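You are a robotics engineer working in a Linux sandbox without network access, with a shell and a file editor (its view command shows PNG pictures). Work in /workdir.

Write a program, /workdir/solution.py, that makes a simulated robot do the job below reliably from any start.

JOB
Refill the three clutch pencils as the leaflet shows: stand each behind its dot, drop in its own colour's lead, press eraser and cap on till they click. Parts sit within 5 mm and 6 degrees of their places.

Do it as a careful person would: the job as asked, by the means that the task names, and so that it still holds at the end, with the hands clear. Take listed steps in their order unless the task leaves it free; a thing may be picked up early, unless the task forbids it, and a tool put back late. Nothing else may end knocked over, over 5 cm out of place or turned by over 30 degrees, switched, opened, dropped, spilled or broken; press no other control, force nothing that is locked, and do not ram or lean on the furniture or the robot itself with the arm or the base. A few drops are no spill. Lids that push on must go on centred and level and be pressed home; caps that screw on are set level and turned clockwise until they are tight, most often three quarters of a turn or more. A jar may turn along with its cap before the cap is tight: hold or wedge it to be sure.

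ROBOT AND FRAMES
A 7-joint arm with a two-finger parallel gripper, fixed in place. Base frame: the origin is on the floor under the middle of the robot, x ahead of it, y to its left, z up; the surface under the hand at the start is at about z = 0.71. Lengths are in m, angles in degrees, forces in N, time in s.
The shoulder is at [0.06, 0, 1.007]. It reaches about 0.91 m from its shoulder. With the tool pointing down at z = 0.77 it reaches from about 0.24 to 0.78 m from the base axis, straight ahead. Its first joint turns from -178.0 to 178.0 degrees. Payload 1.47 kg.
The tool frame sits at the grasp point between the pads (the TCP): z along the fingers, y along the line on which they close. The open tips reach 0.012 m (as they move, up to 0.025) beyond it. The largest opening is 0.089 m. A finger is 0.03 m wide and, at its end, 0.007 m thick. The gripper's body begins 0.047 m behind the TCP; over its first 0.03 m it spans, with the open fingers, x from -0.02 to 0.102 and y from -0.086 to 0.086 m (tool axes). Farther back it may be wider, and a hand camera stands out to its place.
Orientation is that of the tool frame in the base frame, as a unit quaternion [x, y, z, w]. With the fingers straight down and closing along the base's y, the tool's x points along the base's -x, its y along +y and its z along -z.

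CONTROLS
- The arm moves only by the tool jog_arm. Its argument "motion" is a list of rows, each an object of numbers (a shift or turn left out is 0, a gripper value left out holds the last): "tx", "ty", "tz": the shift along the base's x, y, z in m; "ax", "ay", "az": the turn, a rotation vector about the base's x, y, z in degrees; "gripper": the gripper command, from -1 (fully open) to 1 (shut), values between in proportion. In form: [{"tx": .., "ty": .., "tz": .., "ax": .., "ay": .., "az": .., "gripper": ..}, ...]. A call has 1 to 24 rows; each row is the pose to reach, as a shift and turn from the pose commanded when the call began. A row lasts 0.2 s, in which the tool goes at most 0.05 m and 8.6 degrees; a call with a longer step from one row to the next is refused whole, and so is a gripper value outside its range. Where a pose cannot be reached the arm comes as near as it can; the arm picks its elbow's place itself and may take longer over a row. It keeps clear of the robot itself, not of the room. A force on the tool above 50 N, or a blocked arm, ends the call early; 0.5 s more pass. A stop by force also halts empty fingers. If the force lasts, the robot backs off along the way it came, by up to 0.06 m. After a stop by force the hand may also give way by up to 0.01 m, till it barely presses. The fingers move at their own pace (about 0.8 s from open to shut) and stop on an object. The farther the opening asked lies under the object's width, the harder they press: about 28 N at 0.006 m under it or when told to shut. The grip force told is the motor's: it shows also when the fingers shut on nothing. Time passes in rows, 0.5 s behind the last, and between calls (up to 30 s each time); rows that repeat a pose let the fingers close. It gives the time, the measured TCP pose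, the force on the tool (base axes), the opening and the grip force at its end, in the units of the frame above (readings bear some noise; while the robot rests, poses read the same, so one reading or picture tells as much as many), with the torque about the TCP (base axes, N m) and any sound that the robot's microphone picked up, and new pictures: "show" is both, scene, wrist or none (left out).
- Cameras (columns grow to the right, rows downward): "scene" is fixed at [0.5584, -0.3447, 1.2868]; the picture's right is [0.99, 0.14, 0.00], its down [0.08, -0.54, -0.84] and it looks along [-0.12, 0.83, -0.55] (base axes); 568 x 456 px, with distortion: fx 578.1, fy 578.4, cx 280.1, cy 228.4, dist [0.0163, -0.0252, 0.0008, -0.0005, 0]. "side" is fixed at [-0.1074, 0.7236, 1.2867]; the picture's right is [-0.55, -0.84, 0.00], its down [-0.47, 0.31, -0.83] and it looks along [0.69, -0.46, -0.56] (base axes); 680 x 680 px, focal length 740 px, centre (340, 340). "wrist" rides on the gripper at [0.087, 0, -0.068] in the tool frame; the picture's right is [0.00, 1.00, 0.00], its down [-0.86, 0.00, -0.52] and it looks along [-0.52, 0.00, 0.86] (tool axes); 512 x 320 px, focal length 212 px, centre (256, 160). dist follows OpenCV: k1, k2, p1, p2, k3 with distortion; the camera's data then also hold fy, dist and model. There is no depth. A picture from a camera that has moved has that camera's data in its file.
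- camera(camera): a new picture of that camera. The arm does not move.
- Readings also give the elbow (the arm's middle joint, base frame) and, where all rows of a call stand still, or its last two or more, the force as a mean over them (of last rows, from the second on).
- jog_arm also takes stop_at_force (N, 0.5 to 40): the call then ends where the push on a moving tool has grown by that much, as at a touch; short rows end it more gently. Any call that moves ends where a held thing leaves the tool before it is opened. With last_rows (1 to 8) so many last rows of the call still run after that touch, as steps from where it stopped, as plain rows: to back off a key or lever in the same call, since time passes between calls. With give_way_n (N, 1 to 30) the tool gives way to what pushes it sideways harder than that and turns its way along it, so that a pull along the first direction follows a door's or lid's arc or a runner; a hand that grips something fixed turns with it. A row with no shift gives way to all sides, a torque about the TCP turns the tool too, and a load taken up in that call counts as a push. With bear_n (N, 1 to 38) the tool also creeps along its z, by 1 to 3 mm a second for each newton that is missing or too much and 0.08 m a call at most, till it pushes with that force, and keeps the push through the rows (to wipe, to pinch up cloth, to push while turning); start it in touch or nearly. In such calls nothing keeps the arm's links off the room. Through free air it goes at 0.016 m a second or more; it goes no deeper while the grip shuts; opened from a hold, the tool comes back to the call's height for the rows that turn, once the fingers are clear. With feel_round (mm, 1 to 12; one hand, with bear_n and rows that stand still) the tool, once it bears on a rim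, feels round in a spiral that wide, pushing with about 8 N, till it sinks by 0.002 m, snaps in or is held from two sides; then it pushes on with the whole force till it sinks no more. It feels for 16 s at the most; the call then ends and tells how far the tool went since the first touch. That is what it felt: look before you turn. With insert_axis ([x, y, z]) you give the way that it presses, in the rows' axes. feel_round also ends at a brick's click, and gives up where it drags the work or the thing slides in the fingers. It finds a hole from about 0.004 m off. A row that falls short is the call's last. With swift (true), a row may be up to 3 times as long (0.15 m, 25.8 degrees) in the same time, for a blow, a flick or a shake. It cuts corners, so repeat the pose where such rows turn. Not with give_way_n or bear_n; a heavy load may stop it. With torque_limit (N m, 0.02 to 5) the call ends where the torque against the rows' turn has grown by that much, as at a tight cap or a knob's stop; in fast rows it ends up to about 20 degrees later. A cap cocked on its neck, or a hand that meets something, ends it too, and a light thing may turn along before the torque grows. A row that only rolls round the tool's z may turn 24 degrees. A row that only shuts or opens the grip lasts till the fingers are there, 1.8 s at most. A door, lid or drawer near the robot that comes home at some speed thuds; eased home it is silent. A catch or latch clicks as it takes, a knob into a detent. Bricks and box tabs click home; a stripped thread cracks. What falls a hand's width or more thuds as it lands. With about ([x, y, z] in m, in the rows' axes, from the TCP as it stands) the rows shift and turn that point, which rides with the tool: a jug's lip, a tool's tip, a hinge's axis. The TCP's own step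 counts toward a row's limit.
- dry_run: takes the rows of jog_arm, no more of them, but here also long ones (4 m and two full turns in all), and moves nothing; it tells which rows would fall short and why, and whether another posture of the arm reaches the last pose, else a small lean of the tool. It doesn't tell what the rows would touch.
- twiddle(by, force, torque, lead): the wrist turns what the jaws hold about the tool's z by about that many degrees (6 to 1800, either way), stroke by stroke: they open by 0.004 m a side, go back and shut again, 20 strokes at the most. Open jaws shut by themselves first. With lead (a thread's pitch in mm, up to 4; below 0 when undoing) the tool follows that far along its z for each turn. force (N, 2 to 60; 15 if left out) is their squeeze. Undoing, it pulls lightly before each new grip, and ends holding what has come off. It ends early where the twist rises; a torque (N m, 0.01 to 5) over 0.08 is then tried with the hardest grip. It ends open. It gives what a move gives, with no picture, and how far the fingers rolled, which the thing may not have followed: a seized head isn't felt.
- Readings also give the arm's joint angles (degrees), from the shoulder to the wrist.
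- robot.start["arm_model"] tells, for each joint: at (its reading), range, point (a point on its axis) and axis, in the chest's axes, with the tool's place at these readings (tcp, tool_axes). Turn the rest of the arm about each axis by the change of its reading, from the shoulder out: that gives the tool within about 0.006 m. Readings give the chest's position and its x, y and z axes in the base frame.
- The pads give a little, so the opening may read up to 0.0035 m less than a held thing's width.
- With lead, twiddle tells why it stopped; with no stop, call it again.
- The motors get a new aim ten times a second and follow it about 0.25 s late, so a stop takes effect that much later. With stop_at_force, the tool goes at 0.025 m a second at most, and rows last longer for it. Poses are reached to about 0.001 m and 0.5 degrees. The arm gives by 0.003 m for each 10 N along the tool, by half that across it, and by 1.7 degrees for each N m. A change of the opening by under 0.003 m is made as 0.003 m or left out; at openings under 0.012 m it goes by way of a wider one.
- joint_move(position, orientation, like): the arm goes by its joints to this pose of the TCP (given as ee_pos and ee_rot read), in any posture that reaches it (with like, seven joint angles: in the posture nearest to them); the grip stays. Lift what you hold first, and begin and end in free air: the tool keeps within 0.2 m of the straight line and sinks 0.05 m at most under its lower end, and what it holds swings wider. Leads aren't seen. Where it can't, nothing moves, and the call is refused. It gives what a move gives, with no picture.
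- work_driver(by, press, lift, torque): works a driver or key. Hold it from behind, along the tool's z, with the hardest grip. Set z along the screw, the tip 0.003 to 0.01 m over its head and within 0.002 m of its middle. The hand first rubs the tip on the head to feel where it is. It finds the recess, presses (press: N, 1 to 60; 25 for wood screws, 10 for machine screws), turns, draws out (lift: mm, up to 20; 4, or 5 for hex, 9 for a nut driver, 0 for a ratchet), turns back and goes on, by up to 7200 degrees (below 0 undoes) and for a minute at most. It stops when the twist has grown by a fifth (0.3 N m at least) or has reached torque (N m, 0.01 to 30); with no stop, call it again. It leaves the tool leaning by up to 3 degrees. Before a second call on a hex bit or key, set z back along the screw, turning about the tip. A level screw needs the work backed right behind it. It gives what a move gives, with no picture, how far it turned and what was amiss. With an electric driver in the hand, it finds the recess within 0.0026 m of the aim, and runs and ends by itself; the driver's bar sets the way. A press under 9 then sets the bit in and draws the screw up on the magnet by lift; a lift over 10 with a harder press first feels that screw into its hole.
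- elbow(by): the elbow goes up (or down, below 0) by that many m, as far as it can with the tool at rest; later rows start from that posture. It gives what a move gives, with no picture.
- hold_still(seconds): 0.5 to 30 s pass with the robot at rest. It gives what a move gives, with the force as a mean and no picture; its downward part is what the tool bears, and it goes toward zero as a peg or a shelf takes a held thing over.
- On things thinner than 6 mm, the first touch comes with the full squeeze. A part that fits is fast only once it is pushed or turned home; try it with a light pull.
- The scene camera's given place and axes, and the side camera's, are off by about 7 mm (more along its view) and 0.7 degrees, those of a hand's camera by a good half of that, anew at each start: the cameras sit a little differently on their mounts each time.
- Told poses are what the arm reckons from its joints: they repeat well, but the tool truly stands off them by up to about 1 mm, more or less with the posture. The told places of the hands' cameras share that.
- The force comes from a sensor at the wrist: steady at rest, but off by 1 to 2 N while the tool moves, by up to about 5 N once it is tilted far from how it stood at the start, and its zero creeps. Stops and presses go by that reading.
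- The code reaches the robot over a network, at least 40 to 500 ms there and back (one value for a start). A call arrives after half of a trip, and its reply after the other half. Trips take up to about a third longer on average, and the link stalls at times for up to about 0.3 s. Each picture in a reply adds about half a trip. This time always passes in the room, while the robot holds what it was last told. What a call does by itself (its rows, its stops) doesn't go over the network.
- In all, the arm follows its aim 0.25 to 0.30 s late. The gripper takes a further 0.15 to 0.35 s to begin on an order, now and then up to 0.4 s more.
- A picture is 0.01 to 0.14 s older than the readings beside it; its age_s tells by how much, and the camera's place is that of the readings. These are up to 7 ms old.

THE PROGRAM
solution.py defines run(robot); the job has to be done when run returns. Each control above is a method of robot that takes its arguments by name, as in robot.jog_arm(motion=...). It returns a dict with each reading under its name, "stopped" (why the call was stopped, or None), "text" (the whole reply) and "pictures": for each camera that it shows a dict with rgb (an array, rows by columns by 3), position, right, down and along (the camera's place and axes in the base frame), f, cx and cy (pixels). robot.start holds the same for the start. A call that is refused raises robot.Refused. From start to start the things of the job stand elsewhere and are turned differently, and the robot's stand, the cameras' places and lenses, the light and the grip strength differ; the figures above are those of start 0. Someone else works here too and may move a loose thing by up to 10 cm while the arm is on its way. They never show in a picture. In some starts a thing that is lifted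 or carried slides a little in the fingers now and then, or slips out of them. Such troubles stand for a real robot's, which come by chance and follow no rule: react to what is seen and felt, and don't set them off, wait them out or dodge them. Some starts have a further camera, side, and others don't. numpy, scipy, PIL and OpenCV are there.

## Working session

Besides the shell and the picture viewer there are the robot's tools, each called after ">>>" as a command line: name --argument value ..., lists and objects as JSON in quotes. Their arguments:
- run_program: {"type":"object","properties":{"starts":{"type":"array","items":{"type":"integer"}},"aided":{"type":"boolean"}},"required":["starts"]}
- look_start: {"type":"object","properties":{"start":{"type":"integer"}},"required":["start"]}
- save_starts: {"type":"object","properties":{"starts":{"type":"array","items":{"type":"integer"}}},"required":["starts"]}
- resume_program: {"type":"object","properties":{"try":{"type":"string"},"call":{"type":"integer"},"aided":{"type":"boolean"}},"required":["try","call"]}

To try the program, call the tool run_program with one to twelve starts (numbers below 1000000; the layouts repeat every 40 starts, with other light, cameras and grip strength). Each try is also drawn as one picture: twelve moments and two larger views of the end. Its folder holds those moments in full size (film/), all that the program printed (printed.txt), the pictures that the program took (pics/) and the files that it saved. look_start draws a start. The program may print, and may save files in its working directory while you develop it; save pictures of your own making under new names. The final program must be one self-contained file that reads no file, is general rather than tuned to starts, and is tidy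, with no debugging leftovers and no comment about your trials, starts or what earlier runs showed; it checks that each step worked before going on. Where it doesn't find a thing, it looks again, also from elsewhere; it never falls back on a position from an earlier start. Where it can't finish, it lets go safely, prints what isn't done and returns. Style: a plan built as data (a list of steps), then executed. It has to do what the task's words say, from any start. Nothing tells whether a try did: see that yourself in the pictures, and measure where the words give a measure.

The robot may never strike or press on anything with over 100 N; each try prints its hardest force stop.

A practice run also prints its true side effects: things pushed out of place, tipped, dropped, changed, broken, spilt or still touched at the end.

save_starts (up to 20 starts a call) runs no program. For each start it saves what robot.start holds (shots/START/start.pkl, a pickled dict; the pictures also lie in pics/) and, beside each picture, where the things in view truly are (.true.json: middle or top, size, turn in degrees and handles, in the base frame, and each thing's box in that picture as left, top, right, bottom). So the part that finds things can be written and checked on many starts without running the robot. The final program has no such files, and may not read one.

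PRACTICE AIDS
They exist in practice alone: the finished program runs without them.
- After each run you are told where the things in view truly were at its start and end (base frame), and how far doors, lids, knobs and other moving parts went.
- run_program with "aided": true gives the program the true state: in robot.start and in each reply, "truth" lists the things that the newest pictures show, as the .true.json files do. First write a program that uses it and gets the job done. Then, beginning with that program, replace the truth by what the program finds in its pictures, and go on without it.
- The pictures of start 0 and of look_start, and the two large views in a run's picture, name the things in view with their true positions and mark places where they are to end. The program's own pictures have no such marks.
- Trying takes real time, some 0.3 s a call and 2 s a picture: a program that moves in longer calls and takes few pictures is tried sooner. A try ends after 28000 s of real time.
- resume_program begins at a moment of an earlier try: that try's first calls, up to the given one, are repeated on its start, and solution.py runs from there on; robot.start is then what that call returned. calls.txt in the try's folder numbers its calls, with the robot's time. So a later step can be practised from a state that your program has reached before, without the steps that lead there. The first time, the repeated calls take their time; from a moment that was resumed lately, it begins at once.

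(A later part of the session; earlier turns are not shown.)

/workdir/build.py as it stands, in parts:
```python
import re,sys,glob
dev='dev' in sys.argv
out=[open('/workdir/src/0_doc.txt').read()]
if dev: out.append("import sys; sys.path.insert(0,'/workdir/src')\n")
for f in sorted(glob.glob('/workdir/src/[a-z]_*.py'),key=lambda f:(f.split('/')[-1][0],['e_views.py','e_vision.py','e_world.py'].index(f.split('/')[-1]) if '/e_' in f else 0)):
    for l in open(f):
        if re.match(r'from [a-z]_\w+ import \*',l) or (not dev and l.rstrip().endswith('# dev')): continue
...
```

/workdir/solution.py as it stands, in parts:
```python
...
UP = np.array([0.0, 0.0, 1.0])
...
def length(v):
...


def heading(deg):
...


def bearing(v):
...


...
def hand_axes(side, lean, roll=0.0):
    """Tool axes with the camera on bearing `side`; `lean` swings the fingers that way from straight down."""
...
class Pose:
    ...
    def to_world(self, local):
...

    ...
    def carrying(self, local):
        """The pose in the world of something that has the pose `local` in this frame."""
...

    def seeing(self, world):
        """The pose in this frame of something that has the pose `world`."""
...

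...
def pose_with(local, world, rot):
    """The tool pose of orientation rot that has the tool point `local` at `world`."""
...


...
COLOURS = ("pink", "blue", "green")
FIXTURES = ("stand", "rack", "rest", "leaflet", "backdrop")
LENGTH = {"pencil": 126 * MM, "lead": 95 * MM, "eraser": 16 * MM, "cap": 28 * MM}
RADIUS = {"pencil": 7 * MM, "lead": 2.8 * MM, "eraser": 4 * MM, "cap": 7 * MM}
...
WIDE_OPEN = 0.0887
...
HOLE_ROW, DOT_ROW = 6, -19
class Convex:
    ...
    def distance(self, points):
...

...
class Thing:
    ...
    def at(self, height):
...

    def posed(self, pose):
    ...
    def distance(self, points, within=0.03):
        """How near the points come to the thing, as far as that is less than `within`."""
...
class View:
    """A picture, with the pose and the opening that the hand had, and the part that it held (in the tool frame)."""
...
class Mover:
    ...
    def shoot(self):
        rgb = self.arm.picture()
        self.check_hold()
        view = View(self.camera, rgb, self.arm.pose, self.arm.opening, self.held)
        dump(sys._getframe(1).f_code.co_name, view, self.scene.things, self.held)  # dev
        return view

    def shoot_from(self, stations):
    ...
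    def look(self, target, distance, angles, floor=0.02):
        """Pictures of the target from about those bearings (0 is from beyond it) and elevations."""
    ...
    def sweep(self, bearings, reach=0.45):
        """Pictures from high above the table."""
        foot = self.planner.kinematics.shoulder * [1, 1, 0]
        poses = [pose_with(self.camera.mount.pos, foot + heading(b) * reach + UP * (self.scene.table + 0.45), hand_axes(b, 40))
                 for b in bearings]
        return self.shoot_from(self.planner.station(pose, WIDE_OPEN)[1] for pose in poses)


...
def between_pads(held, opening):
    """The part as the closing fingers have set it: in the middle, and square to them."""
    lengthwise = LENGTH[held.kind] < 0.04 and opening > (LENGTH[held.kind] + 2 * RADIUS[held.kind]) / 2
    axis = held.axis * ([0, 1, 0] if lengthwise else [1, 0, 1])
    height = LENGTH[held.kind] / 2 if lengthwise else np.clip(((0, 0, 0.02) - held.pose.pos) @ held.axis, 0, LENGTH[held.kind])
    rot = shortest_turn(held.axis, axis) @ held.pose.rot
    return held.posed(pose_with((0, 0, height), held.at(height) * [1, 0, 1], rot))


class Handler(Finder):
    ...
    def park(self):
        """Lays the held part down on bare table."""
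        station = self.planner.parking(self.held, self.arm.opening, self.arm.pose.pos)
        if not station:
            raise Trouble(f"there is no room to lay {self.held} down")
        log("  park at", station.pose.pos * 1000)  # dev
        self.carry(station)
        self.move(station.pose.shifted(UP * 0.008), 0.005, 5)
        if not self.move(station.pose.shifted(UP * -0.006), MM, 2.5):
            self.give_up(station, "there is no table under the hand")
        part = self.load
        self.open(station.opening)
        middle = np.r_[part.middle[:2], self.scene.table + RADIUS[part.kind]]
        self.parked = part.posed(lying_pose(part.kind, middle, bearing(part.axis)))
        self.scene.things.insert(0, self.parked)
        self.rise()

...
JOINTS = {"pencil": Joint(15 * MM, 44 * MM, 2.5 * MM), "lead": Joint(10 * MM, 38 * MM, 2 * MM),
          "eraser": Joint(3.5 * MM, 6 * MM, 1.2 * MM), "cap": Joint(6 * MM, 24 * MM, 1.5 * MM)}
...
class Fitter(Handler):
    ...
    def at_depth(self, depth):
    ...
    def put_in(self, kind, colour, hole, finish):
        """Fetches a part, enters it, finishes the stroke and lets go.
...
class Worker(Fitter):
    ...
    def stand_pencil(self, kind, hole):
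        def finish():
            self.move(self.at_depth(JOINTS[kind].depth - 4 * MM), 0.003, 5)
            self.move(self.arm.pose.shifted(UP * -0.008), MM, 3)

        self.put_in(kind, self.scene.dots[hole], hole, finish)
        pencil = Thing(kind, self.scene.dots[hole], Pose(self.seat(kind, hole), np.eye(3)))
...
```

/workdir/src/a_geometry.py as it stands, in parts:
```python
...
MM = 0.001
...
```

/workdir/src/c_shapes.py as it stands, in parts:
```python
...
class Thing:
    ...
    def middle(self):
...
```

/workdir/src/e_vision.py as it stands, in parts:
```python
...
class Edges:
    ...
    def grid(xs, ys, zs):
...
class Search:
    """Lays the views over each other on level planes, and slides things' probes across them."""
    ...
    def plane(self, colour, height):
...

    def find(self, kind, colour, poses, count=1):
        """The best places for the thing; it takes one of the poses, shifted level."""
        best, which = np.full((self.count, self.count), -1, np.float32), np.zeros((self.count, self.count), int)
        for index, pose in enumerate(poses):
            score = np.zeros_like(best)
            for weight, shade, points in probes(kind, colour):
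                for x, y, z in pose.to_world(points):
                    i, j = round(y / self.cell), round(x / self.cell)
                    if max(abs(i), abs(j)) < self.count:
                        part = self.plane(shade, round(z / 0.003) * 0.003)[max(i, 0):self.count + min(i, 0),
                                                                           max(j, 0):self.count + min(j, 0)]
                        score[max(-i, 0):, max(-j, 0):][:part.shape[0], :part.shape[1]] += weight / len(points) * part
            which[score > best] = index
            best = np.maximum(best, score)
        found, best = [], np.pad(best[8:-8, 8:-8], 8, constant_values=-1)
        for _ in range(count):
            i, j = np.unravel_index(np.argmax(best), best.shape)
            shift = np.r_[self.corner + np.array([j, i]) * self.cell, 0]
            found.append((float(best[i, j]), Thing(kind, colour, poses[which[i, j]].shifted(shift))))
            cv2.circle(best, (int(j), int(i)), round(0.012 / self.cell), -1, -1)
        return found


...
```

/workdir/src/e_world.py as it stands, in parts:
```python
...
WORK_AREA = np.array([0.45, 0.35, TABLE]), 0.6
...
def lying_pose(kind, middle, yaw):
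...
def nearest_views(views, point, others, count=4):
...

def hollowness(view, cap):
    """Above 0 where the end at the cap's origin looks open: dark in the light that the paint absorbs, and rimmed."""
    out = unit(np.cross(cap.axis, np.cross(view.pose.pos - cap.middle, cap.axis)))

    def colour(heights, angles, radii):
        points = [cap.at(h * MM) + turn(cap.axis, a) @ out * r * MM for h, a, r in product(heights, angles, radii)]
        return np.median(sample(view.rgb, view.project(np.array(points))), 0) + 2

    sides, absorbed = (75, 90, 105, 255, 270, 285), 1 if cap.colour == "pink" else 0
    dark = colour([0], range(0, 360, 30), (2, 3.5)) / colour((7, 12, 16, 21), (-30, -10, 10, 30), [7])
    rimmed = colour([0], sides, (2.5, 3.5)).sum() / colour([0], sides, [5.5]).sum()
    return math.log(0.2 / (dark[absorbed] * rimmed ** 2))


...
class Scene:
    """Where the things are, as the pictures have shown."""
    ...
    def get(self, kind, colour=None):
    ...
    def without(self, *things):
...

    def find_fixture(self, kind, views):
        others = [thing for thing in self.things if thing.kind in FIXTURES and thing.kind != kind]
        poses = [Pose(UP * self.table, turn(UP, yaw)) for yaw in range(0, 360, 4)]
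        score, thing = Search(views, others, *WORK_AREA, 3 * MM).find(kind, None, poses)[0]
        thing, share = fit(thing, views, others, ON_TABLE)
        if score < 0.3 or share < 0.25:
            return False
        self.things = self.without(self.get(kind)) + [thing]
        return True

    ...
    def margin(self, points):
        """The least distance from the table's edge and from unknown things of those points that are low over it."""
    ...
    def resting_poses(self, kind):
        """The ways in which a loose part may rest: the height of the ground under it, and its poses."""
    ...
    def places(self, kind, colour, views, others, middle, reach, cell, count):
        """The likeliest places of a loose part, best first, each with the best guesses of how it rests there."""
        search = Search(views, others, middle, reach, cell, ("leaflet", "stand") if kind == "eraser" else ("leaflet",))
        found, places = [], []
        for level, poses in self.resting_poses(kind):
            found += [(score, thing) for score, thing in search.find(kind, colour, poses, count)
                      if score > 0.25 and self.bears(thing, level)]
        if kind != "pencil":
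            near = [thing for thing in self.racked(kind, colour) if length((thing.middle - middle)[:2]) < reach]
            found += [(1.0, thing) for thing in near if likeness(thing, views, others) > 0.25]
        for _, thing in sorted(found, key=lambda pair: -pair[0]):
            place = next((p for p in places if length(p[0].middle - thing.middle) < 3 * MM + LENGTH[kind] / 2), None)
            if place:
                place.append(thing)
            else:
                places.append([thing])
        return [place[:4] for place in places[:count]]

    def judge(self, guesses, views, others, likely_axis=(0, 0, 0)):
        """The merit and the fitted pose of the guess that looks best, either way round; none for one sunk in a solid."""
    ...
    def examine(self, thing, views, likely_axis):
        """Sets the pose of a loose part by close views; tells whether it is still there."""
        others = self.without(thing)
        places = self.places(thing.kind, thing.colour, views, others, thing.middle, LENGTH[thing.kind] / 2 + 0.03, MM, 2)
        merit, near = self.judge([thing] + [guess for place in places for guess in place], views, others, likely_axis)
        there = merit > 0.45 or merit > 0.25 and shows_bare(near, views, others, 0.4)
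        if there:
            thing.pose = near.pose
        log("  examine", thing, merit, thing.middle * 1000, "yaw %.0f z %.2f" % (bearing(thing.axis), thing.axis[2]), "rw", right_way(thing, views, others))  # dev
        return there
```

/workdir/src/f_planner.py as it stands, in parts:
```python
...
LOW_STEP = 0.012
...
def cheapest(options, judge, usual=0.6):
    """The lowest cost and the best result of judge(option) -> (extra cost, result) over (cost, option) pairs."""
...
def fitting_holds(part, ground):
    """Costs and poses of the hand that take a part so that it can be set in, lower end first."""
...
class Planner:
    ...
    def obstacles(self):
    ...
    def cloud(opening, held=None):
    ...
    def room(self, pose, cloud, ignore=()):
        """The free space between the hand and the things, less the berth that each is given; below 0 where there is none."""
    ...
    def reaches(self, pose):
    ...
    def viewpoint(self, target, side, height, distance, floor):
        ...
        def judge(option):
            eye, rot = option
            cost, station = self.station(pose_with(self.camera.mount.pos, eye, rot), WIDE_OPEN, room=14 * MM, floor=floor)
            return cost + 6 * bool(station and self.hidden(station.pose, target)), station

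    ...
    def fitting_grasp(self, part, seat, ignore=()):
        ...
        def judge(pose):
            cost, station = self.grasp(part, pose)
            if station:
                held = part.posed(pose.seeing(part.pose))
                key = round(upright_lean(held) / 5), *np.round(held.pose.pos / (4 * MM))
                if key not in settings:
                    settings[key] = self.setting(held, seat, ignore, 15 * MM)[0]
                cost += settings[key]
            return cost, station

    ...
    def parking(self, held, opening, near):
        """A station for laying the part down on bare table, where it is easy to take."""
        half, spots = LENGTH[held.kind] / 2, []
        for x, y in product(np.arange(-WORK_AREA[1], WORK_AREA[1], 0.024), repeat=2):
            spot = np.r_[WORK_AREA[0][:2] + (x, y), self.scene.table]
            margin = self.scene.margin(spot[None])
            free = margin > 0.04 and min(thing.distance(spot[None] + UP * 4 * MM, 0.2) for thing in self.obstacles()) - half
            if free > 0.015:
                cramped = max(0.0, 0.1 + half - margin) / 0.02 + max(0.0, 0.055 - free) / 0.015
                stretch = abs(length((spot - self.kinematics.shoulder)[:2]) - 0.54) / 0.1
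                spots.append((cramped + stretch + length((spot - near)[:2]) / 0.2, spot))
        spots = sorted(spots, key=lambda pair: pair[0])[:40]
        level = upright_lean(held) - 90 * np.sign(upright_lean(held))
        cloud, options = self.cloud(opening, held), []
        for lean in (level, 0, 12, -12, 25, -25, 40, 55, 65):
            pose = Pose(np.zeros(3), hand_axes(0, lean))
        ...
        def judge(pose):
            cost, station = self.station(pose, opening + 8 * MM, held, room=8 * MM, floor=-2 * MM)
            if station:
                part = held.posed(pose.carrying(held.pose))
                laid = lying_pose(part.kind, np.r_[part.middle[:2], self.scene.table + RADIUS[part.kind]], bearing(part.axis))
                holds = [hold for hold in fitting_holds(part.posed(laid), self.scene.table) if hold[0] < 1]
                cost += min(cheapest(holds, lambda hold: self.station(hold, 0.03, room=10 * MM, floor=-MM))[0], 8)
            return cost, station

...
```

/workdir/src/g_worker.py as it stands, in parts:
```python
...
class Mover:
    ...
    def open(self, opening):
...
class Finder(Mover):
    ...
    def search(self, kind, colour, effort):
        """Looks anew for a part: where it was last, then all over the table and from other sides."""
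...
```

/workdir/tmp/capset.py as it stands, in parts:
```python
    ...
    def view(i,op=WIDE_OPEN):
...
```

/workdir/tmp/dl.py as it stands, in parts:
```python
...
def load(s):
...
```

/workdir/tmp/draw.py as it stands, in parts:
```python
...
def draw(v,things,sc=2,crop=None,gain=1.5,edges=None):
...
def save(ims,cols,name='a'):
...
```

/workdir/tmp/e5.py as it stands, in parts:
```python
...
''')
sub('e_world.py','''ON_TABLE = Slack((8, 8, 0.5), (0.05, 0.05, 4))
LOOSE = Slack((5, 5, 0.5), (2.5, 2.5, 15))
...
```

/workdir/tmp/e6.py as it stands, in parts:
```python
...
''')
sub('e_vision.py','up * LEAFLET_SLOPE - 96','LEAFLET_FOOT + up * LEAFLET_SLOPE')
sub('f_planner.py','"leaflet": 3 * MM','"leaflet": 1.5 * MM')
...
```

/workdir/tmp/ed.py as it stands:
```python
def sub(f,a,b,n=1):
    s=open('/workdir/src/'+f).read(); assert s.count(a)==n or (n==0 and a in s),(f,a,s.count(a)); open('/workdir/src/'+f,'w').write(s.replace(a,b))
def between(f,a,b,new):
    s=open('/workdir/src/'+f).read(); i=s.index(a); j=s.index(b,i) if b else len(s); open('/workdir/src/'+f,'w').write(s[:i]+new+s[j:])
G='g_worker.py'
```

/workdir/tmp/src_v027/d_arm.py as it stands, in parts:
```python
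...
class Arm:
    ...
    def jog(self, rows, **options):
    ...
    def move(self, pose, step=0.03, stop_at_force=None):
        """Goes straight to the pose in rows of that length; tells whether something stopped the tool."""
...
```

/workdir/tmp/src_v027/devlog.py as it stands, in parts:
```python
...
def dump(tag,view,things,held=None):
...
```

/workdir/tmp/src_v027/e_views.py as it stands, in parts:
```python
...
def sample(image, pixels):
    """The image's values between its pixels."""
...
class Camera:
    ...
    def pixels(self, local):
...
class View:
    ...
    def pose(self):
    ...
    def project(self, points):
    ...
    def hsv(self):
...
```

View /workdir/tmp/a.png

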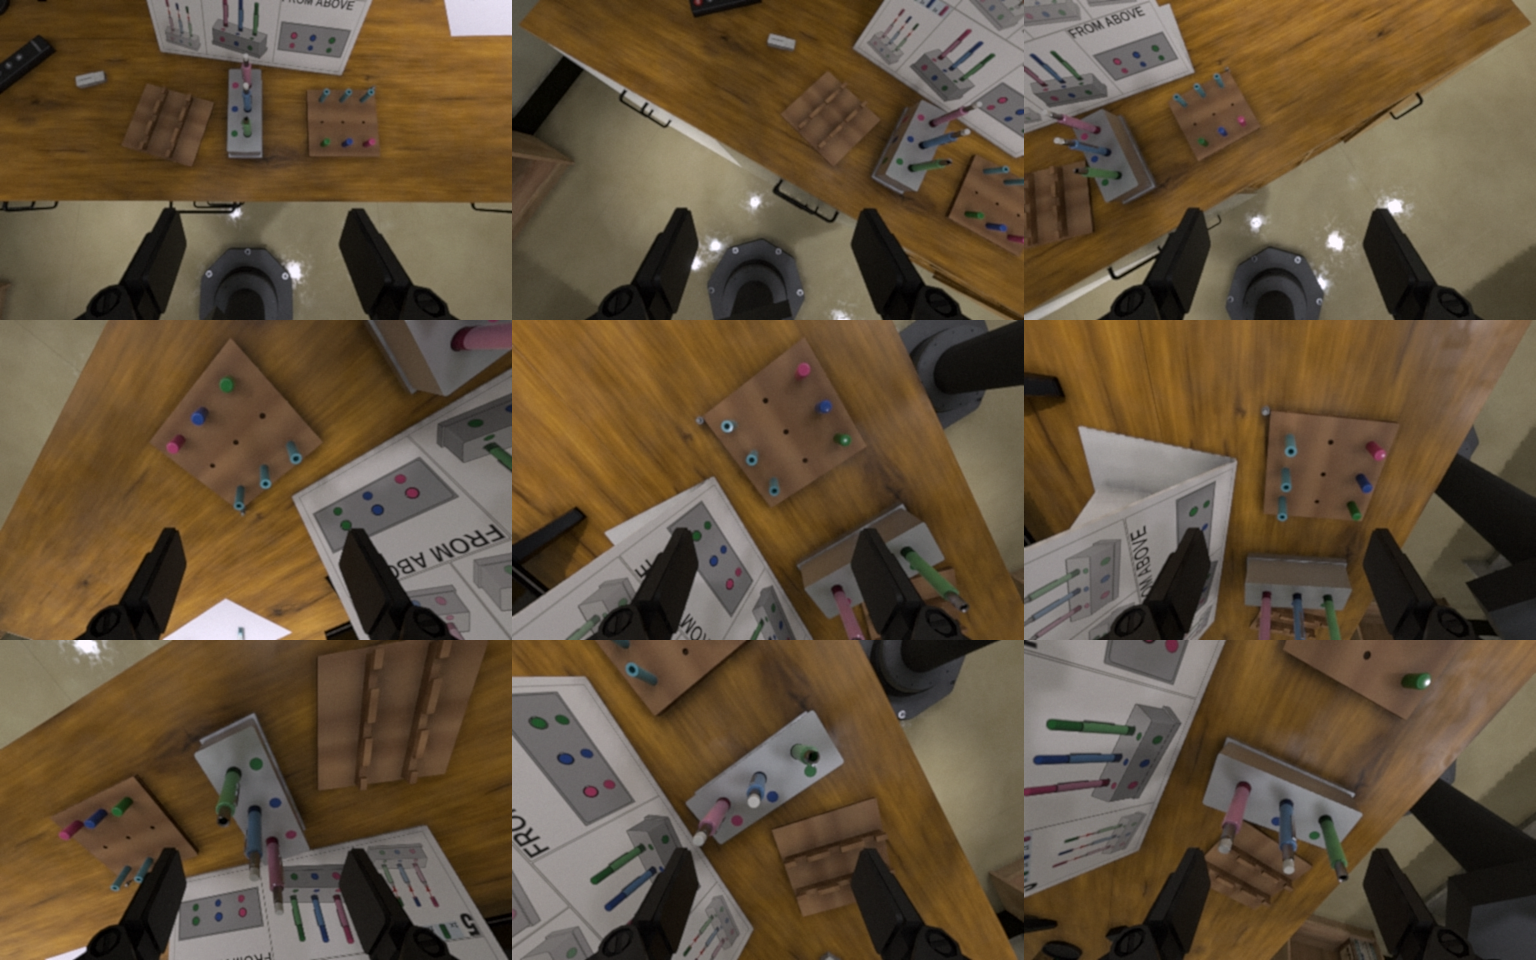

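```bash
cd /workdir && cp -r src tmp/src_v031 && python3 - <<'E'
import sys; sys.path.insert(0,'tmp')
from ed import *
sub('e_vision.py','''    def find(self, kind, colour, poses, count=1):
        """The best places for the thing; it takes one of the poses, shifted level."""
''','''    def near_wood(self, height):
        """The cells that are on or next to a wooden top at that height."""
        return cv2.blur(self.plane("wood", height), (round(0.12 / self.cell),) * 2) > 0.12

    def find(self, kind, colour, poses, count=1, where=True):
        """The best places for the thing among those cells; it takes one of the poses, shifted level."""
''')
sub('e_vision.py','''np.pad(best[8:-8, 8:-8], 8, constant_values=-1)''','''np.pad(np.where(where, best, -1)[8:-8, 8:-8], 8, constant_values=-1)''')
sub('e_world.py','''        found, places = [], []
        for level, poses in self.resting_poses(kind):
            found += [(score, thing) for score, thing in search.find(kind, colour, poses, count)
''','''        found, places, tabletop = [], [], reach < 0.1 or search.near_wood(self.table)
        for level, poses in self.resting_poses(kind):
            found += [(score, thing) for score, thing in search.find(kind, colour, poses, count, tabletop)
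''')
E
cat > tmp/tmask.py <<'E'
from dl import *
import re,os,e_vision
orig=Search.near_wood
def run(sc,kind,colour,views):
    places=sc.places(kind,colour,views,sc.things,*WORK_AREA,2*MM,12 if kind=='eraser' else 3)
    J=[sc.judge(p,nearest_views(views,p[0].middle,sc.things),sc.things) for p in places]
    return [(m,t) for m,t in sorted(J,key=lambda p:-p[0])[:4 if kind=='eraser' else 1] if m>.4]
F=lambda J:' '.join('%.2f(%.0f,%.0f)'%(m,*t.middle[:2]*1000) for m,t in J)
for d in sorted(glob.glob('/workdir/runs/0[23]*'))[::-1]:
    if not os.path.exists(d+'/dump.pkl'): continue
    L=open(d+'/log.txt').read().splitlines(); S=[]; cur=None
    for l in L:
        w=l.split()
        if w[1]=='search': cur=[w[2],None if w[3]=='None' else w[3],w[4],[]]
        elif w[1]=='view' and cur: cur[3].append(int(w[2]))
        elif w[1]=='loose' and cur: S.append(cur); cur=None
    if not S: continue
    try: st,cam,D=load(os.path.basename(d))
    except Exception as e: print(d,e); continue
    for kind,colour,eff,idx in S:
        if not idx: continue
        sc=Scene(); sc.things=D[idx[-1]]['things']; sc.table=sc.get('stand').pose.pos[2]; views=[D[i]['view'] for i in idx]
        Search.near_wood=lambda s,h:True; a=F(run(sc,kind,colour,views))
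        Search.near_wood=orig; b=F(run(sc,kind,colour,views))
        print(os.path.basename(d),kind,eff,'same '+a if a==b else '\n    old '+a+'\n    new '+b,flush=True)
E
cd tmp && time timeout 560 python3 tmask.py
```

```text
031_start193 eraser 0 
    old 0.61(358,129) 0.45(382,119) 0.41(533,75)
    new 0.61(358,129) 0.45(382,119) 0.45(368,127) 0.44(530,76)
031_start193 eraser 1 
    old 0.70(636,104)
    new 0.70(636,104) 0.50(732,300) 0.45(588,255)
031_start193 eraser 0 
    old 0.52(692,297) 0.41(660,328)
    new 0.52(692,297)
031_start193 eraser 1 
    old 
    new 0.66(732,300) 0.43(996,549)
031_start193 eraser 2 same 0.58(729,298)
031_start127 eraser 0 same 0.51(363,314) 0.45(625,225)
029_start136 eraser 0 same 0.59(519,493)
029_start135 eraser 0 
    old 0.50(224,454) 0.49(-117,685) 0.44(807,791)
    new 0.50(224,454) 0.49(-117,685)
029_start135 eraser 1 same 0.67(542,346)
029_start131 eraser 0 same 
029_start131 eraser 1 
    old 0.79(588,305)
    new 0.79(588,305) 0.48(656,140)
029_start125 eraser 0 same 0.66(609,348)
029_start125 eraser 0 same 0.58(579,445)
029_start125 eraser 0 same 
029_start125 eraser 1 same 
029_start125 eraser 2 same 
029_start124 cap 0 same 0.84(282,475)
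029_start123 eraser 0 same 0.66(622,324)
029_start123 eraser 1 
    old 0.41(98,926)
    new 0.47(626,324) 0.42(722,88) 0.41(98,926)
029_start123 eraser 0 same 0.44(289,740) 0.44(88,760) 0.40(64,763)
029_start123 eraser 1 same 0.55(626,325)
029_start123 eraser 2 
    old 
    new 0.47(686,116)
029_start122 eraser 0 same 
029_start122 eraser 1 same 0.67(494,376) 0.43(668,329)
028_start153 eraser 0 same 0.63(732,302)
028_start152 eraser 0 same 0.75(563,296)
028_start152 eraser 0 same 0.78(504,304) 0.46(407,-209)
028_start121 cap 0 same 0.81(661,21)
027_start119 eraser 0 
    old 0.70(461,182) 0.43(118,153)
    new 0.70(461,182)
027_start117 eraser 0 same 0.75(556,-47) 0.44(586,187)
027_start114 eraser 0 same 0.60(797,181)
027_start113 eraser 0 same 0.58(733,301)
027_start113 eraser 1 same 0.63(732,301)
027_start113 eraser 2 same 0.67(732,301)
027_start112 cap 0 same 0.49(404,370)
027_start112 cap 0 same 
027_start112 cap 1 same 
027_start112 cap 2 same 
026_start105 eraser 0 same 
026_start105 eraser 1 same 0.66(498,119)
026_start103 eraser 0 same 0.62(580,-62)
025_start99 eraser 0 same 0.69(650,28) 0.46(925,206) 0.46(910,182)
025_start101 eraser 0 same 0.52(615,83)
024_start96 pencil 0 same 0.66(410,398)
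024_start96 pencil 0 same 0.48(606,237)
024_start96 lead 0 same 0.77(655,118)
024_start96 lead 1 same 0.71(647,253)
024_start96 lead 2 same 0.66(647,253)
024_start96 lead 0 same 
024_start96 lead 1 same 
024_start96 lead 2 same 
024_start95 pencil 0 same 0.67(381,487)
024_start95 pencil 0 same 0.68(628,449)
024_start95 lead 0 same 0.67(662,177)
024_start95 lead 1 same 0.56(645,323)
024_start95 lead 2 same 0.54(645,323)
023_start94 pencil 0 
    old 0.82(196,544)
    new 0.59(213,532)
023_start94 pencil 0 same 
023_start94 pencil 1 same 
023_start94 pencil 2 same 
023_start93 pencil 0 
    old 0.66(207,531)
    new 0.51(223,514)
023_start93 pencil 0 
    old 0.78(202,538)
    new 0.48(227,510)
023_start93 pencil 0 same 0.73(370,420)
022_start92 eraser 0 same 
022_start92 eraser 1 same 
022_start92 eraser 2 same 
022_start92 cap 0 same 0.83(456,176)
022_start92 cap 1 same 0.84(456,175)
022_start92 cap 2 same 0.83(456,175)
022_start91 eraser 0 same 0.41(895,425)
022_start91 eraser 1 same 0.73(526,271)
021_start87 eraser 0 same 0.70(647,115)
020_start85 pencil 0 same 0.76(857,14)
020_start85 eraser 0 same 0.67(546,338)
020_start84 cap 0 same 0.88(674,-8)
020_start82 eraser 0 same 0.74(480,374) 0.46(417,-97)
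020_start82 cap 0 same 0.81(494,500)
020_start82 cap 0 same 0.77(494,500)
020_start82 cap 0 same 0.77(494,500)
020_start82 cap 0 same 0.77(494,500)
020_start82 cap 0 same 0.77(494,500)
real	4m17.934s
user	4m56.206s
sys	0m10.997s
```

```bash
cd /workdir/tmp && cat > t94.py <<'E'
from dl import *
ims=[]
for d in ('023_start94','023_start93'):
    L=open('/workdir/runs/'+d+'/log.txt').read().splitlines(); S=[]; cur=None
    for l in L:
        w=l.split()
        if w[1]=='search': cur=[w[2],None if w[3]=='None' else w[3],w[4],[]]
        elif w[1]=='view' and cur: cur[3].append(int(w[2]))
        elif w[1]=='loose' and cur: S.append(cur); cur=None
    st,cam,D=load(d); idx=S[0][3]
    views=[D[i]['view'] for i in idx]; things=D[idx[-1]]['things']
    s=Search(views,things,*WORK_AREA,2*MM)
    ims+=[draw(v,[],1,gain=1.0) for v in views[:2]]
    m=np.dstack([s.plane('wood',.711),s.near_wood(.711)*.5,s.plane('wood',.711)])*255
    ims.append(cv2.copyMakeBorder(cv2.resize(m.astype(np.uint8),(320,320)),0,0,0,192,0))
save(ims,3)
E
python3 t94.py
```

```text
(no output)
```

View /workdir/tmp/a.png

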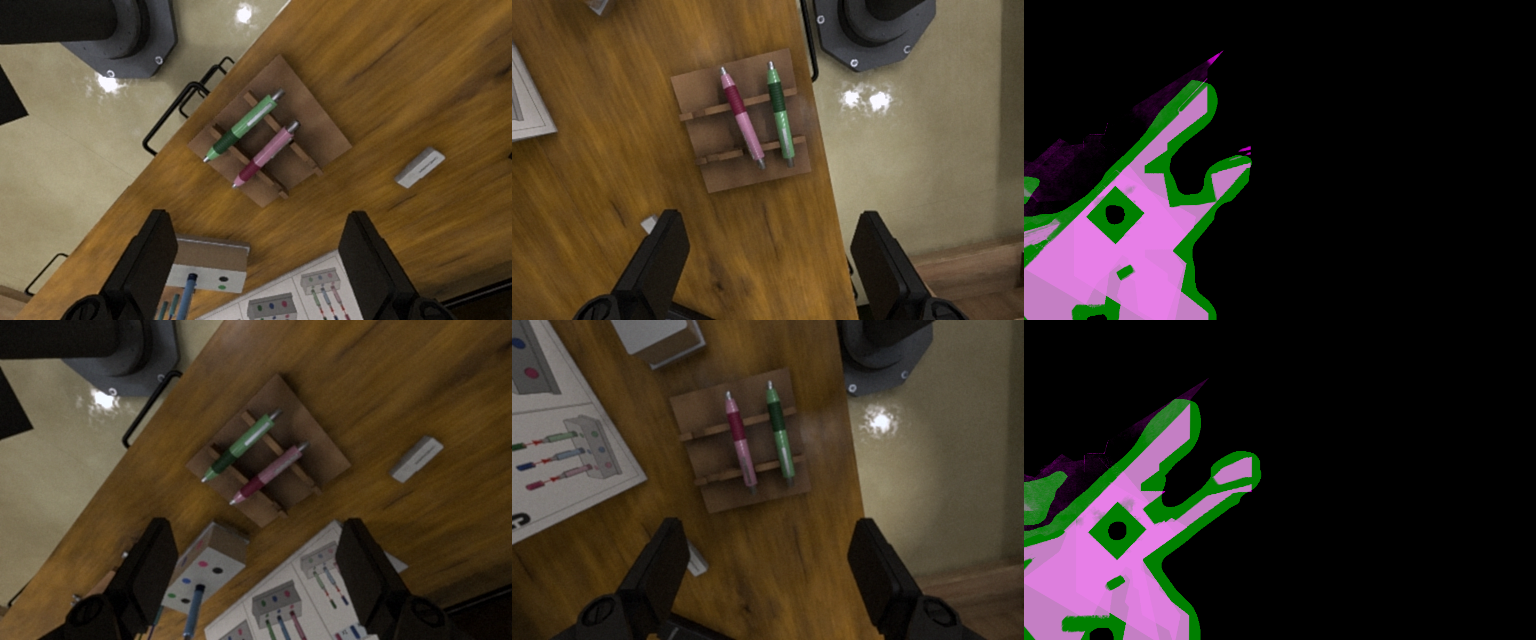

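```bash
cd /workdir && python3 - <<'E'
import sys; sys.path.insert(0,'tmp')
from ed import *
sub('e_vision.py','''        """The cells that are on or next to a wooden top at that height."""''','''        """The cells that show wood round them; beyond these, glare on the floor may look like a white part."""''')
sub('e_world.py','''        found, places, tabletop = [], [], reach < 0.1 or search.near_wood(self.table)
''','''        found, places, tabletop = [], [], kind != "eraser" or search.near_wood(self.table + 0.03)
''')
E
cd tmp && sed -i "s/        if not idx: continue/        if not idx or kind!='eraser': continue/" tmask.py && time timeout 560 python3 tmask.py
```

```text
031_start193 eraser 0 
    old 0.61(358,129) 0.45(382,119) 0.41(533,75)
    new 0.61(358,129) 0.45(382,119) 0.45(368,127)
031_start193 eraser 1 
    old 0.70(636,104)
    new 0.70(636,104) 0.50(732,300) 0.45(588,255)
031_start193 eraser 0 same 0.52(692,297) 0.41(660,328)
031_start193 eraser 1 
    old 
    new 0.66(732,300) 0.43(996,549)
031_start193 eraser 2 same 0.58(729,298)
031_start127 eraser 0 same 0.51(363,314) 0.45(625,225)
029_start136 eraser 0 same 0.59(519,493)
029_start135 eraser 0 
    old 0.50(224,454) 0.49(-117,685) 0.44(807,791)
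    new 0.50(224,454) 0.49(-117,685)
029_start135 eraser 1 same 0.67(542,346)
029_start131 eraser 0 same 
029_start131 eraser 1 
    old 0.79(588,305)
    new 0.79(588,305) 0.48(656,140)
029_start125 eraser 0 same 0.66(609,348)
029_start125 eraser 0 same 0.58(579,445)
029_start125 eraser 0 same 
029_start125 eraser 1 same 
029_start125 eraser 2 same 
029_start123 eraser 0 same 0.66(622,324)
029_start123 eraser 1 
    old 0.41(98,926)
    new 0.47(626,324) 0.42(722,88) 0.41(98,926)
029_start123 eraser 0 same 0.44(289,740) 0.44(88,760) 0.40(64,763)
029_start123 eraser 1 same 0.55(626,325)
029_start123 eraser 2 
    old 
    new 0.47(686,116) 0.44(626,324)
029_start122 eraser 0 same 
029_start122 eraser 1 same 0.67(494,376) 0.43(668,329)
028_start153 eraser 0 same 0.63(732,302)
028_start152 eraser 0 same 0.75(563,296)
028_start152 eraser 0 
    old 0.78(504,304) 0.46(407,-209)
    new 0.78(504,304)
027_start119 eraser 0 
    old 0.70(461,182) 0.43(118,153)
    new 0.70(461,182)
027_start117 eraser 0 same 0.75(556,-47) 0.44(586,187)
027_start114 eraser 0 same 0.60(797,181)
027_start113 eraser 0 same 0.58(733,301)
027_start113 eraser 1 same 0.63(732,301)
027_start113 eraser 2 same 0.67(732,301)
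026_start105 eraser 0 same 
026_start105 eraser 1 same 0.66(498,119)
026_start103 eraser 0 same 0.62(580,-62)
025_start99 eraser 0 same 0.69(650,28) 0.46(925,206) 0.46(910,182)
025_start101 eraser 0 same 0.52(615,83)
022_start92 eraser 0 same 
022_start92 eraser 1 same 
022_start92 eraser 2 same 
022_start91 eraser 0 
    old 0.41(895,425)
    new 
022_start91 eraser 1 same 0.73(526,271)
021_start87 eraser 0 
    old 0.70(647,115)
    new 0.70(647,115) 0.40(587,260)
020_start85 eraser 0 same 0.67(546,338)
020_start82 eraser 0 
    old 0.74(480,374) 0.46(417,-97)
    new 0.74(480,374)
real	2m6.117s
user	2m27.652s
sys	0m6.397s
```

```bash
cd /workdir && python3 - <<'E'
import sys; sys.path.insert(0,'tmp')
from ed import *
sub(G,'''        view = View(self.camera, rgb, self.arm.pose, self.arm.opening, self.held)
        dump(sys._getframe(1).f_code.co_name, view, self.scene.things, self.held)  # dev
        return view
''','''        dump(sys._getframe(1).f_code.co_name, View(self.camera, rgb, self.arm.pose, self.arm.opening), self.scene.things, self.held)  # dev
        return View(self.camera, rgb, self.arm.pose, self.arm.opening, self.held)
''')
E
python3 build.py && cat > tmp/unused.py <<'E'
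import ast,re,collections
s=open('/workdir/solution.py').read(); t=ast.parse(s)
loads=collections.Counter()
for n in ast.walk(t):
    if isinstance(n,ast.Name) and isinstance(n.ctx,ast.Load): loads[n.id]+=1
    if isinstance(n,ast.Attribute) and isinstance(n.ctx,ast.Load): loads[n.attr]+=1
for n in ast.walk(t):
    names=[]
    if isinstance(n,(ast.FunctionDef,ast.ClassDef)): names=[n.name]
    if isinstance(n,(ast.Import,ast.ImportFrom)): names=[a.asname or a.name for a in n.names]
    if isinstance(n,ast.Attribute) and isinstance(n.ctx,ast.Store): names=[n.attr]
    if isinstance(n,ast.Name) and isinstance(n.ctx,ast.Store): names=[n.id]
    for k in names:
        if not loads[k] and not k.startswith('_'): print('unused',k,n.lineno)
for f in ast.walk(t):
    if isinstance(f,ast.FunctionDef):
        L={n.id for n in ast.walk(f) if isinstance(n,ast.Name) and isinstance(n.ctx,ast.Load)}
        S={n.id for n in ast.walk(f) if isinstance(n,ast.Name) and isinstance(n.ctx,ast.Store)}|{a.arg for a in f.args.args}
        for k in S-L-{'self','_'}: print('local unused',f.name,k)
print('longest',max(map(len,s.splitlines())), sum(len(l)>120 for l in s.splitlines()))
print([l for l in s.splitlines() if re.search(r'\bdev\b|log\(|dump|open\(.*[rw]b?["\']|start \d|sys\.|truth',l)])
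E
python3 tmp/unused.py; tail -32 solution.py
```

```text
1937 lines
local unused calibrate score
longest 136 32
['        return 0.6 * np.log(cv2.GaussianBlur(self.rgb, (0, 0), 0.6) + 15)', '    return math.log(0.2 / (dark[absorbed] * rimmed ** 2))', '                options += [(off + 3 * (x[i] ** 2 + (y[i] + 0.1) ** 2) + 6 * math.log(far),']
STAGES = (("stand the {} pencil behind its dot", Worker.stand_pencil, "pencil"),
          ("drop the lead into the {} pencil", Worker.drop_lead, "lead"),
          ("press an eraser into the {} pencil", Worker.press_on, "eraser"),
          ("press the cap onto the {} pencil", Worker.press_on, "cap"))
PLAN = [Step("find the things", Worker.survey),
        *(Step(text.format(name), action, kind, hole) for text, action, kind in STAGES for hole, name in HOLES.items()),
        Step("look the pencils over", Worker.look_over)]
ATTEMPTS = 6


def attempt(worker, step):
    """Does a step, again if need be; tells whether it worked."""
    worker.planner.shunned = []
    for _ in range(ATTEMPTS):
        try:
            step.action(worker, *((step.kind, step.hole) if step.kind else ()))
            return True
        except Trouble as trouble:
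            print(f"{step.text}: {trouble}")
            worker.tidy_up()
            if isinstance(trouble, Missing):
                break
    return False


def run(robot):
    worker, undone = Worker(robot), []
    for step in PLAN:
        if any(failed.hole in (None, step.hole) for failed in undone) or not attempt(worker, step):
            undone.append(step)
    worker.tidy_up()
    print("Not done: " + "; ".join(step.text for step in undone) if undone else "All three pencils are refilled.")
```

```bash
cd /workdir && cp solution.py tmp/before_wrap.py && grep -n '.\{121,\}' src/*_*.py src/0_doc.txt | grep -v '# dev$' | sed 's/^src\///'
```

```text
d_arm.py:44:            if self.jog([dict(zip(("tx", "ty", "tz", "ax", "ay", "az"), step)) for step in steps], **options)["stopped"]:
e_views.py:98:            low, high = (np.clip(p, 0, self.camera.size).astype(int) for p in (pixels.min(0) - pad, pixels.max(0) + pad))
e_vision.py:50:    side, share = np.divmod(np.interp(np.arange(0.3, ends[-1], max(1.5, ends[-1] / 160)), ends, np.arange(len(ends))), 1)
e_vision.py:162:        return np.vstack([grid((-x, x), np.linspace(-y, y, 5)[1:-1], [z]), grid(np.linspace(-x, x, 5)[1:-1], (-y, y), [z])])
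e_vision.py:165:        return [(0.4, "paint", grid((-50, 0, 50), [DOT_ROW], [56])), (0.2, "dark", grid((-50, 0, 50), [HOLE_ROW], [56])),
e_vision.py:174:                (-0.5, "white", grid(range(-200, 201, 50), [-108], [0])), (-0.5, "white", board((-222, 222), (8, 40, 80)))]
e_vision.py:240:        score, near = Search([view], [], stand.pose.pos, 0.13).find("stand", None, [Pose(UP * stand.pose.pos, stand.pose.rot)])[0]
e_world.py:44:            signs = [np.median(sample(view.hsv[2], view.project(barrel))) / (np.median(sample(view.hsv[2], view.project(grip))) + 1) - 1
e_world.py:101:        seen = {colour: np.median([sample(view.shade(colour), view.project(dots)) for view in views], 0) for colour in COLOURS}
e_world.py:170:        """The merit and the fitted pose of the guess that looks best, either way round; none for one sunk in a solid."""
e_world.py:184:        judged = [self.judge(place, nearest_views(views, place[0].middle, self.things), self.things) for place in places]
e_world.py:201:        places = self.places(thing.kind, thing.colour, views, others, thing.middle, LENGTH[thing.kind] / 2 + 0.03, MM, 2)
f_planner.py:11:SPARE_GRIP = {"pencil": (63, 35, 90, 20, 108), "lead": (48, 25, 70, 8, 87), "eraser": (12.5, 7.5, 3), "cap": (14, 5, 22)}
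f_planner.py:16:LYING_LEANS = {45: 0.0, 37: 0.2, 55: 0.4, 30: 0.5, 26: 1.0, 65: 1.2, 18: 2.0, -30: 1.6, -26: 1.8, -37: 2.0, -18: 2.2, -10: 2.6}
f_planner.py:54:                    yield cost + rank / 2, pose_with(outlet, part.at(height), hand_axes(bearing(-way * part.axis), lean))
f_planner.py:115:        """The free space between the hand and the things, less the berth that each is given; below 0 where there is none."""
f_planner.py:164:            if all(p.to_world(cloud)[:, 2].min() > self.scene.table + 0.12 and self.room(p, cloud) > 8 * MM for p in poses):
f_planner.py:170:        count = int(max(length(station.pose.pos - pose.pos) / LOW_STEP, np.abs(station.posture - joints).sum() / 6.5)) + 2
f_planner.py:184:            return self.reaches(pose) and self.room(pose, cloud) > 8 * MM and self.scene.margin(pose.to_world(cloud)) > 5 * MM
f_planner.py:214:            cost, station = self.station(pose_with(self.camera.mount.pos, eye, rot), WIDE_OPEN, room=14 * MM, floor=floor)
f_planner.py:231:        cost, station = cheapest(options, lambda opening: self.station(pose, opening, part.posed(pose.seeing(part.pose)), [part]))
f_planner.py:257:            beside = [thing for thing in self.scene.things if thing.kind in FIXTURES and thing.distance(part.middle[None]) < 0.025]
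f_planner.py:269:            free = margin > 0.04 and min(thing.distance(spot[None] + UP * 4 * MM, 0.2) for thing in self.obstacles()) - half
f_planner.py:292:                laid = lying_pose(part.kind, np.r_[part.middle[:2], self.scene.table + RADIUS[part.kind]], bearing(part.axis))
g_worker.py:154:        poses = [pose_with(self.camera.mount.pos, foot + heading(b) * reach + UP * (self.scene.table + 0.45), hand_axes(b, 40))
g_worker.py:175:            found = {kind: bool(views) and self.scene.find_fixture(kind, views) for kind in ("stand", "leaflet", "rack")}
g_worker.py:226:            views = self.look(part.middle, 0.12 + LENGTH[part.kind], [(along + side, 70 if part.lying else 50) for side in (90, -90)])
g_worker.py:258:    height = LENGTH[held.kind] / 2 if lengthwise else np.clip(((0, 0, 0.02) - held.pose.pos) @ held.axis, 0, LENGTH[held.kind])
g_worker.py:282:        return pose if self.planner.room(pose, self.planner.cloud(station.opening), [part]) > -0.5 * MM else station.pose
g_worker.py:405:            if all(self.planner.room(pose, self.cloud) > 2 * MM and self.planner.reaches(pose) for pose in sides + [over]):
g_worker.py:425:        """Goes over the opening; sets the pose of the held part and the target under it by pictures from either side."""
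g_worker.py:566:        lead = self.put_in(kind, self.scene.dots[hole], hole, lambda: self.move(self.at_depth(JOINTS[kind].depth), 0.002, 3))
```

```bash
cd /workdir && python3 - <<'E'
import sys; sys.path.insert(0,'tmp')
from ed import *
sub('d_arm.py','''            if self.jog([dict(zip(("tx", "ty", "tz", "ax", "ay", "az"), step)) for step in steps], **options)["stopped"]:
''','''            rows = [dict(zip(("tx", "ty", "tz", "ax", "ay", "az"), step)) for step in steps]
            if self.jog(rows, **options)["stopped"]:
''')
sub('e_views.py','''            low, high = (np.clip(p, 0, self.camera.size).astype(int) for p in (pixels.min(0) - pad, pixels.max(0) + pad))
''','''            low, high = np.clip([pixels.min(0) - pad, pixels.max(0) + pad], 0, self.camera.size).astype(int)
''')
V='e_vision.py'
sub(V,'''    side, share = np.divmod(np.interp(np.arange(0.3, ends[-1], max(1.5, ends[-1] / 160)), ends, np.arange(len(ends))), 1)
''','''    runs = np.arange(0.3, ends[-1], max(1.5, ends[-1] / 160))
    side, share = np.divmod(np.interp(runs, ends, np.arange(len(ends))), 1)
''')
sub(V,'''np.linspace(-y, y, 5)[1:-1], [z]), grid(''','''np.linspace(-y, y, 5)[1:-1], [z]),
                          grid(''')
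sub(V,'''[DOT_ROW], [56])), (0.2, "dark"''','''[DOT_ROW], [56])),
                (0.2, "dark"''')
sub(V,'''[-108], [0])), (-0.5, "white", board''','''[-108], [0])),
                (-0.5, "white", board''')
sub(V,'''        score, near = Search([view], [], stand.pose.pos, 0.13).find("stand", None, [Pose(UP * stand.pose.pos, stand.pose.rot)])[0]
''','''        search = Search([view], [], stand.pose.pos, 0.13)
        _, near = search.find("stand", None, [Pose(UP * stand.pose.pos, stand.pose.rot)])[0]
''')
W='e_world.py'
sub(W,'''            signs = [np.median(sample(view.hsv[2], view.project(barrel))) / (np.median(sample(view.hsv[2], view.project(grip))) + 1) - 1
''','''            signs = [lightness(view, barrel) / (lightness(view, grip) + 1) - 1
''')
sub(W,'''def hollowness(view, cap):''','''def lightness(view, points):
    return np.median(sample(view.hsv[2], view.project(points)))


def hollowness(view, cap):''')
sub(W,'''for view in views], 0) for colour in COLOURS}''','''for view in views], 0)
                for colour in COLOURS}''')
sub(W,'''"""The merit and the fitted pose of the guess that looks best, either way round; none for one sunk in a solid."""''','''"""The merit and fitted pose of the best guess, either way round; one that is sunk in a solid has no merit."""''')
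sub(W,'''self.things), self.things) for place in places]''','''self.things), self.things)
                  for place in places]''')
sub(W,'''        others = self.without(thing)
        places = self.places(thing.kind, thing.colour, views, others, thing.middle, LENGTH[thing.kind] / 2 + 0.03, MM, 2)
''','''        others, reach = self.without(thing), LENGTH[thing.kind] / 2 + 0.03
        places = self.places(thing.kind, thing.colour, views, others, thing.middle, reach, MM, 2)
''')
P='f_planner.py'
sub(P,'''(48, 25, 70, 8, 87), "eraser"''','''(48, 25, 70, 8, 87),
              "eraser"''')
sub(P,'''18: 2.0, -30: 1.6''','''18: 2.0,
               -30: 1.6''')
sub(P,'''                    yield cost + rank / 2, pose_with(outlet, part.at(height), hand_axes(bearing(-way * part.axis), lean))
''','''                    rot = hand_axes(bearing(-way * part.axis), lean)
                    yield cost + rank / 2, pose_with(outlet, part.at(height), rot)
''')
sub(P,'''"""The free space between the hand and the things, less the berth that each is given; below 0 where there is none."""''','''"""The free space between the hand and the things, less the berth of each; below 0 where there is none."""''')
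sub(P,'''and self.room(p, cloud) > 8 * MM for p in poses):''','''and self.room(p, cloud) > 8 * MM
                   for p in poses):''')
sub(P,'''        count = int(max(length(station.pose.pos - pose.pos) / LOW_STEP, np.abs(station.posture - joints).sum() / 6.5)) + 2
''','''        far, turned = length(station.pose.pos - pose.pos), np.abs(station.posture - joints).sum()
        count = int(max(far / LOW_STEP, turned / 6.5)) + 2
''')
sub(P,'''            return self.reaches(pose) and self.room(pose, cloud) > 8 * MM and self.scene.margin(pose.to_world(cloud)) > 5 * MM
''','''            return (self.reaches(pose) and self.room(pose, cloud) > 8 * MM
                    and self.scene.margin(pose.to_world(cloud)) > 5 * MM)
''')
sub(P,'''            eye, rot = option
            cost, station = self.station(pose_with(self.camera.mount.pos, eye, rot), WIDE_OPEN, room=14 * MM, floor=floor)
''','''            pose = pose_with(self.camera.mount.pos, *option)
            cost, station = self.station(pose, WIDE_OPEN, room=14 * MM, floor=floor)
''')
sub(P,'''        cost, station = cheapest(options, lambda opening: self.station(pose, opening, part.posed(pose.seeing(part.pose)), [part]))
''','''        held = part.posed(pose.seeing(part.pose))
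        cost, station = cheapest(options, lambda opening: self.station(pose, opening, held, [part]))
''')
sub(P,'''            beside = [thing for thing in self.scene.things if thing.kind in FIXTURES and''','''            beside = [thing for thing in self.scene.things
                      if thing.kind in FIXTURES and''')
sub(P,'''            margin = self.scene.margin(spot[None])
            free = margin > 0.04 and min(thing.distance(spot[None] + UP * 4 * MM, 0.2) for thing in self.obstacles()) - half
''','''            margin, over = self.scene.margin(spot[None]), spot[None] + UP * 4 * MM
            free = margin > 0.04 and min(thing.distance(over, 0.2) for thing in self.obstacles()) - half
''')
sub(P,'''                laid = lying_pose(part.kind, np.r_[part.middle[:2], self.scene.table + RADIUS[part.kind]], bearing(part.axis))
                holds = [hold for hold in fitting_holds(part.posed(laid), self.scene.table) if hold[0] < 1]
''','''                holds = [hold for hold in fitting_holds(self.scene.laid_down(part), self.scene.table) if hold[0] < 1]
''')
sub(P,'''                part = held.posed(pose.carrying(held.pose))
                holds = [hold for hold in fitting_holds(self.scene.laid_down(part), self.scene.table) if hold[0] < 1]
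''','''                laid = self.scene.laid_down(held.posed(pose.carrying(held.pose)))
                holds = [hold for hold in fitting_holds(laid, self.scene.table) if hold[0] < 1]
''')
sub(W,'''    def find_fixture(self, kind, views):''','''    def laid_down(self, part):
        """The part as it lies once it has been let go just over the table."""
        middle = np.r_[part.middle[:2], self.table + RADIUS[part.kind]]
        return part.posed(lying_pose(part.kind, middle, bearing(part.axis)))

    def find_fixture(self, kind, views):''')
sub(G,'''        part = self.load
        self.open(station.opening)
        middle = np.r_[part.middle[:2], self.scene.table + RADIUS[part.kind]]
        self.parked = part.posed(lying_pose(part.kind, middle, bearing(part.axis)))
''','''        self.parked = self.scene.laid_down(self.load)
        self.open(station.opening)
''')
sub(G,'''        foot = self.planner.kinematics.shoulder * [1, 1, 0]
        poses = [pose_with(self.camera.mount.pos, foot + heading(b) * reach + UP * (self.scene.table + 0.45), hand_axes(b, 40))
                 for b in bearings]
''','''        hub = np.r_[self.planner.kinematics.shoulder[:2], self.scene.table + 0.45]
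        poses = [pose_with(self.camera.mount.pos, hub + heading(b) * reach, hand_axes(b, 40)) for b in bearings]
''')
sub(G,'''self.scene.find_fixture(kind, views) for kind in ("stand", "leaflet", "rack")}''','''self.scene.find_fixture(kind, views)
                     for kind in ("stand", "leaflet", "rack")}''')
sub(G,'''            views = self.look(part.middle, 0.12 + LENGTH[part.kind], [(along + side, 70 if part.lying else 50) for side in (90, -90)])
''','''            height = 70 if part.lying else 50
            views = self.look(part.middle, 0.12 + LENGTH[part.kind], ((along + 90, height), (along - 90, height)))
''')
sub(G,'''    lengthwise = LENGTH[held.kind] < 0.04 and opening > (LENGTH[held.kind] + 2 * RADIUS[held.kind]) / 2
''','''    size = LENGTH[held.kind]
    lengthwise = size < 0.04 and opening > (size + 2 * RADIUS[held.kind]) / 2
''')
sub(G,'''    height = LENGTH[held.kind] / 2 if lengthwise else np.clip(((0, 0, 0.02) - held.pose.pos) @ held.axis, 0, LENGTH[held.kind])
''','''    height = size / 2 if lengthwise else np.clip(((0, 0, 0.02) - held.pose.pos) @ held.axis, 0, size)
''')
sub(G,'''        return pose if self.planner.room(pose, self.planner.cloud(station.opening), [part]) > -0.5 * MM else station.pose
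''','''        room = self.planner.room(pose, self.planner.cloud(station.opening), [part])
        return pose if room > -0.5 * MM else station.pose
''')
sub(G,'''and self.planner.reaches(pose) for pose in sides + [over]):''','''and self.planner.reaches(pose)
                   for pose in sides + [over]):''')
sub(G,'''"""Goes over the opening; sets the pose of the held part and the target under it by pictures from either side."""''','''"""Goes over the opening; sets the held part's pose and the target under it by pictures from either side."""''')
sub(G,'''        lead = self.put_in(kind, self.scene.dots[hole], hole, lambda: self.move(self.at_depth(JOINTS[kind].depth), 0.002, 3))
''','''        def finish():
            self.move(self.at_depth(JOINTS[kind].depth), 0.002, 3)

        lead = self.put_in(kind, self.scene.dots[hole], hole, finish)
''')
E
python3 build.py && python3 tmp/unused.py; grep -n '.\{121,\}' solution.py; diff tmp/before_wrap.py solution.py | grep -c '^[<>]'
```

```text
1966 lines
longest 120 0
['        return 0.6 * np.log(cv2.GaussianBlur(self.rgb, (0, 0), 0.6) + 15)', '    return math.log(0.2 / (dark[absorbed] * rimmed ** 2))', '                options += [(off + 3 * (x[i] ** 2 + (y[i] + 0.1) ** 2) + 6 * math.log(far),']
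115
```

```bash
cd /workdir && cp solution.py tmp/final_v032.py && cp -r src tmp/src_v032
```

```text
(no output)
```

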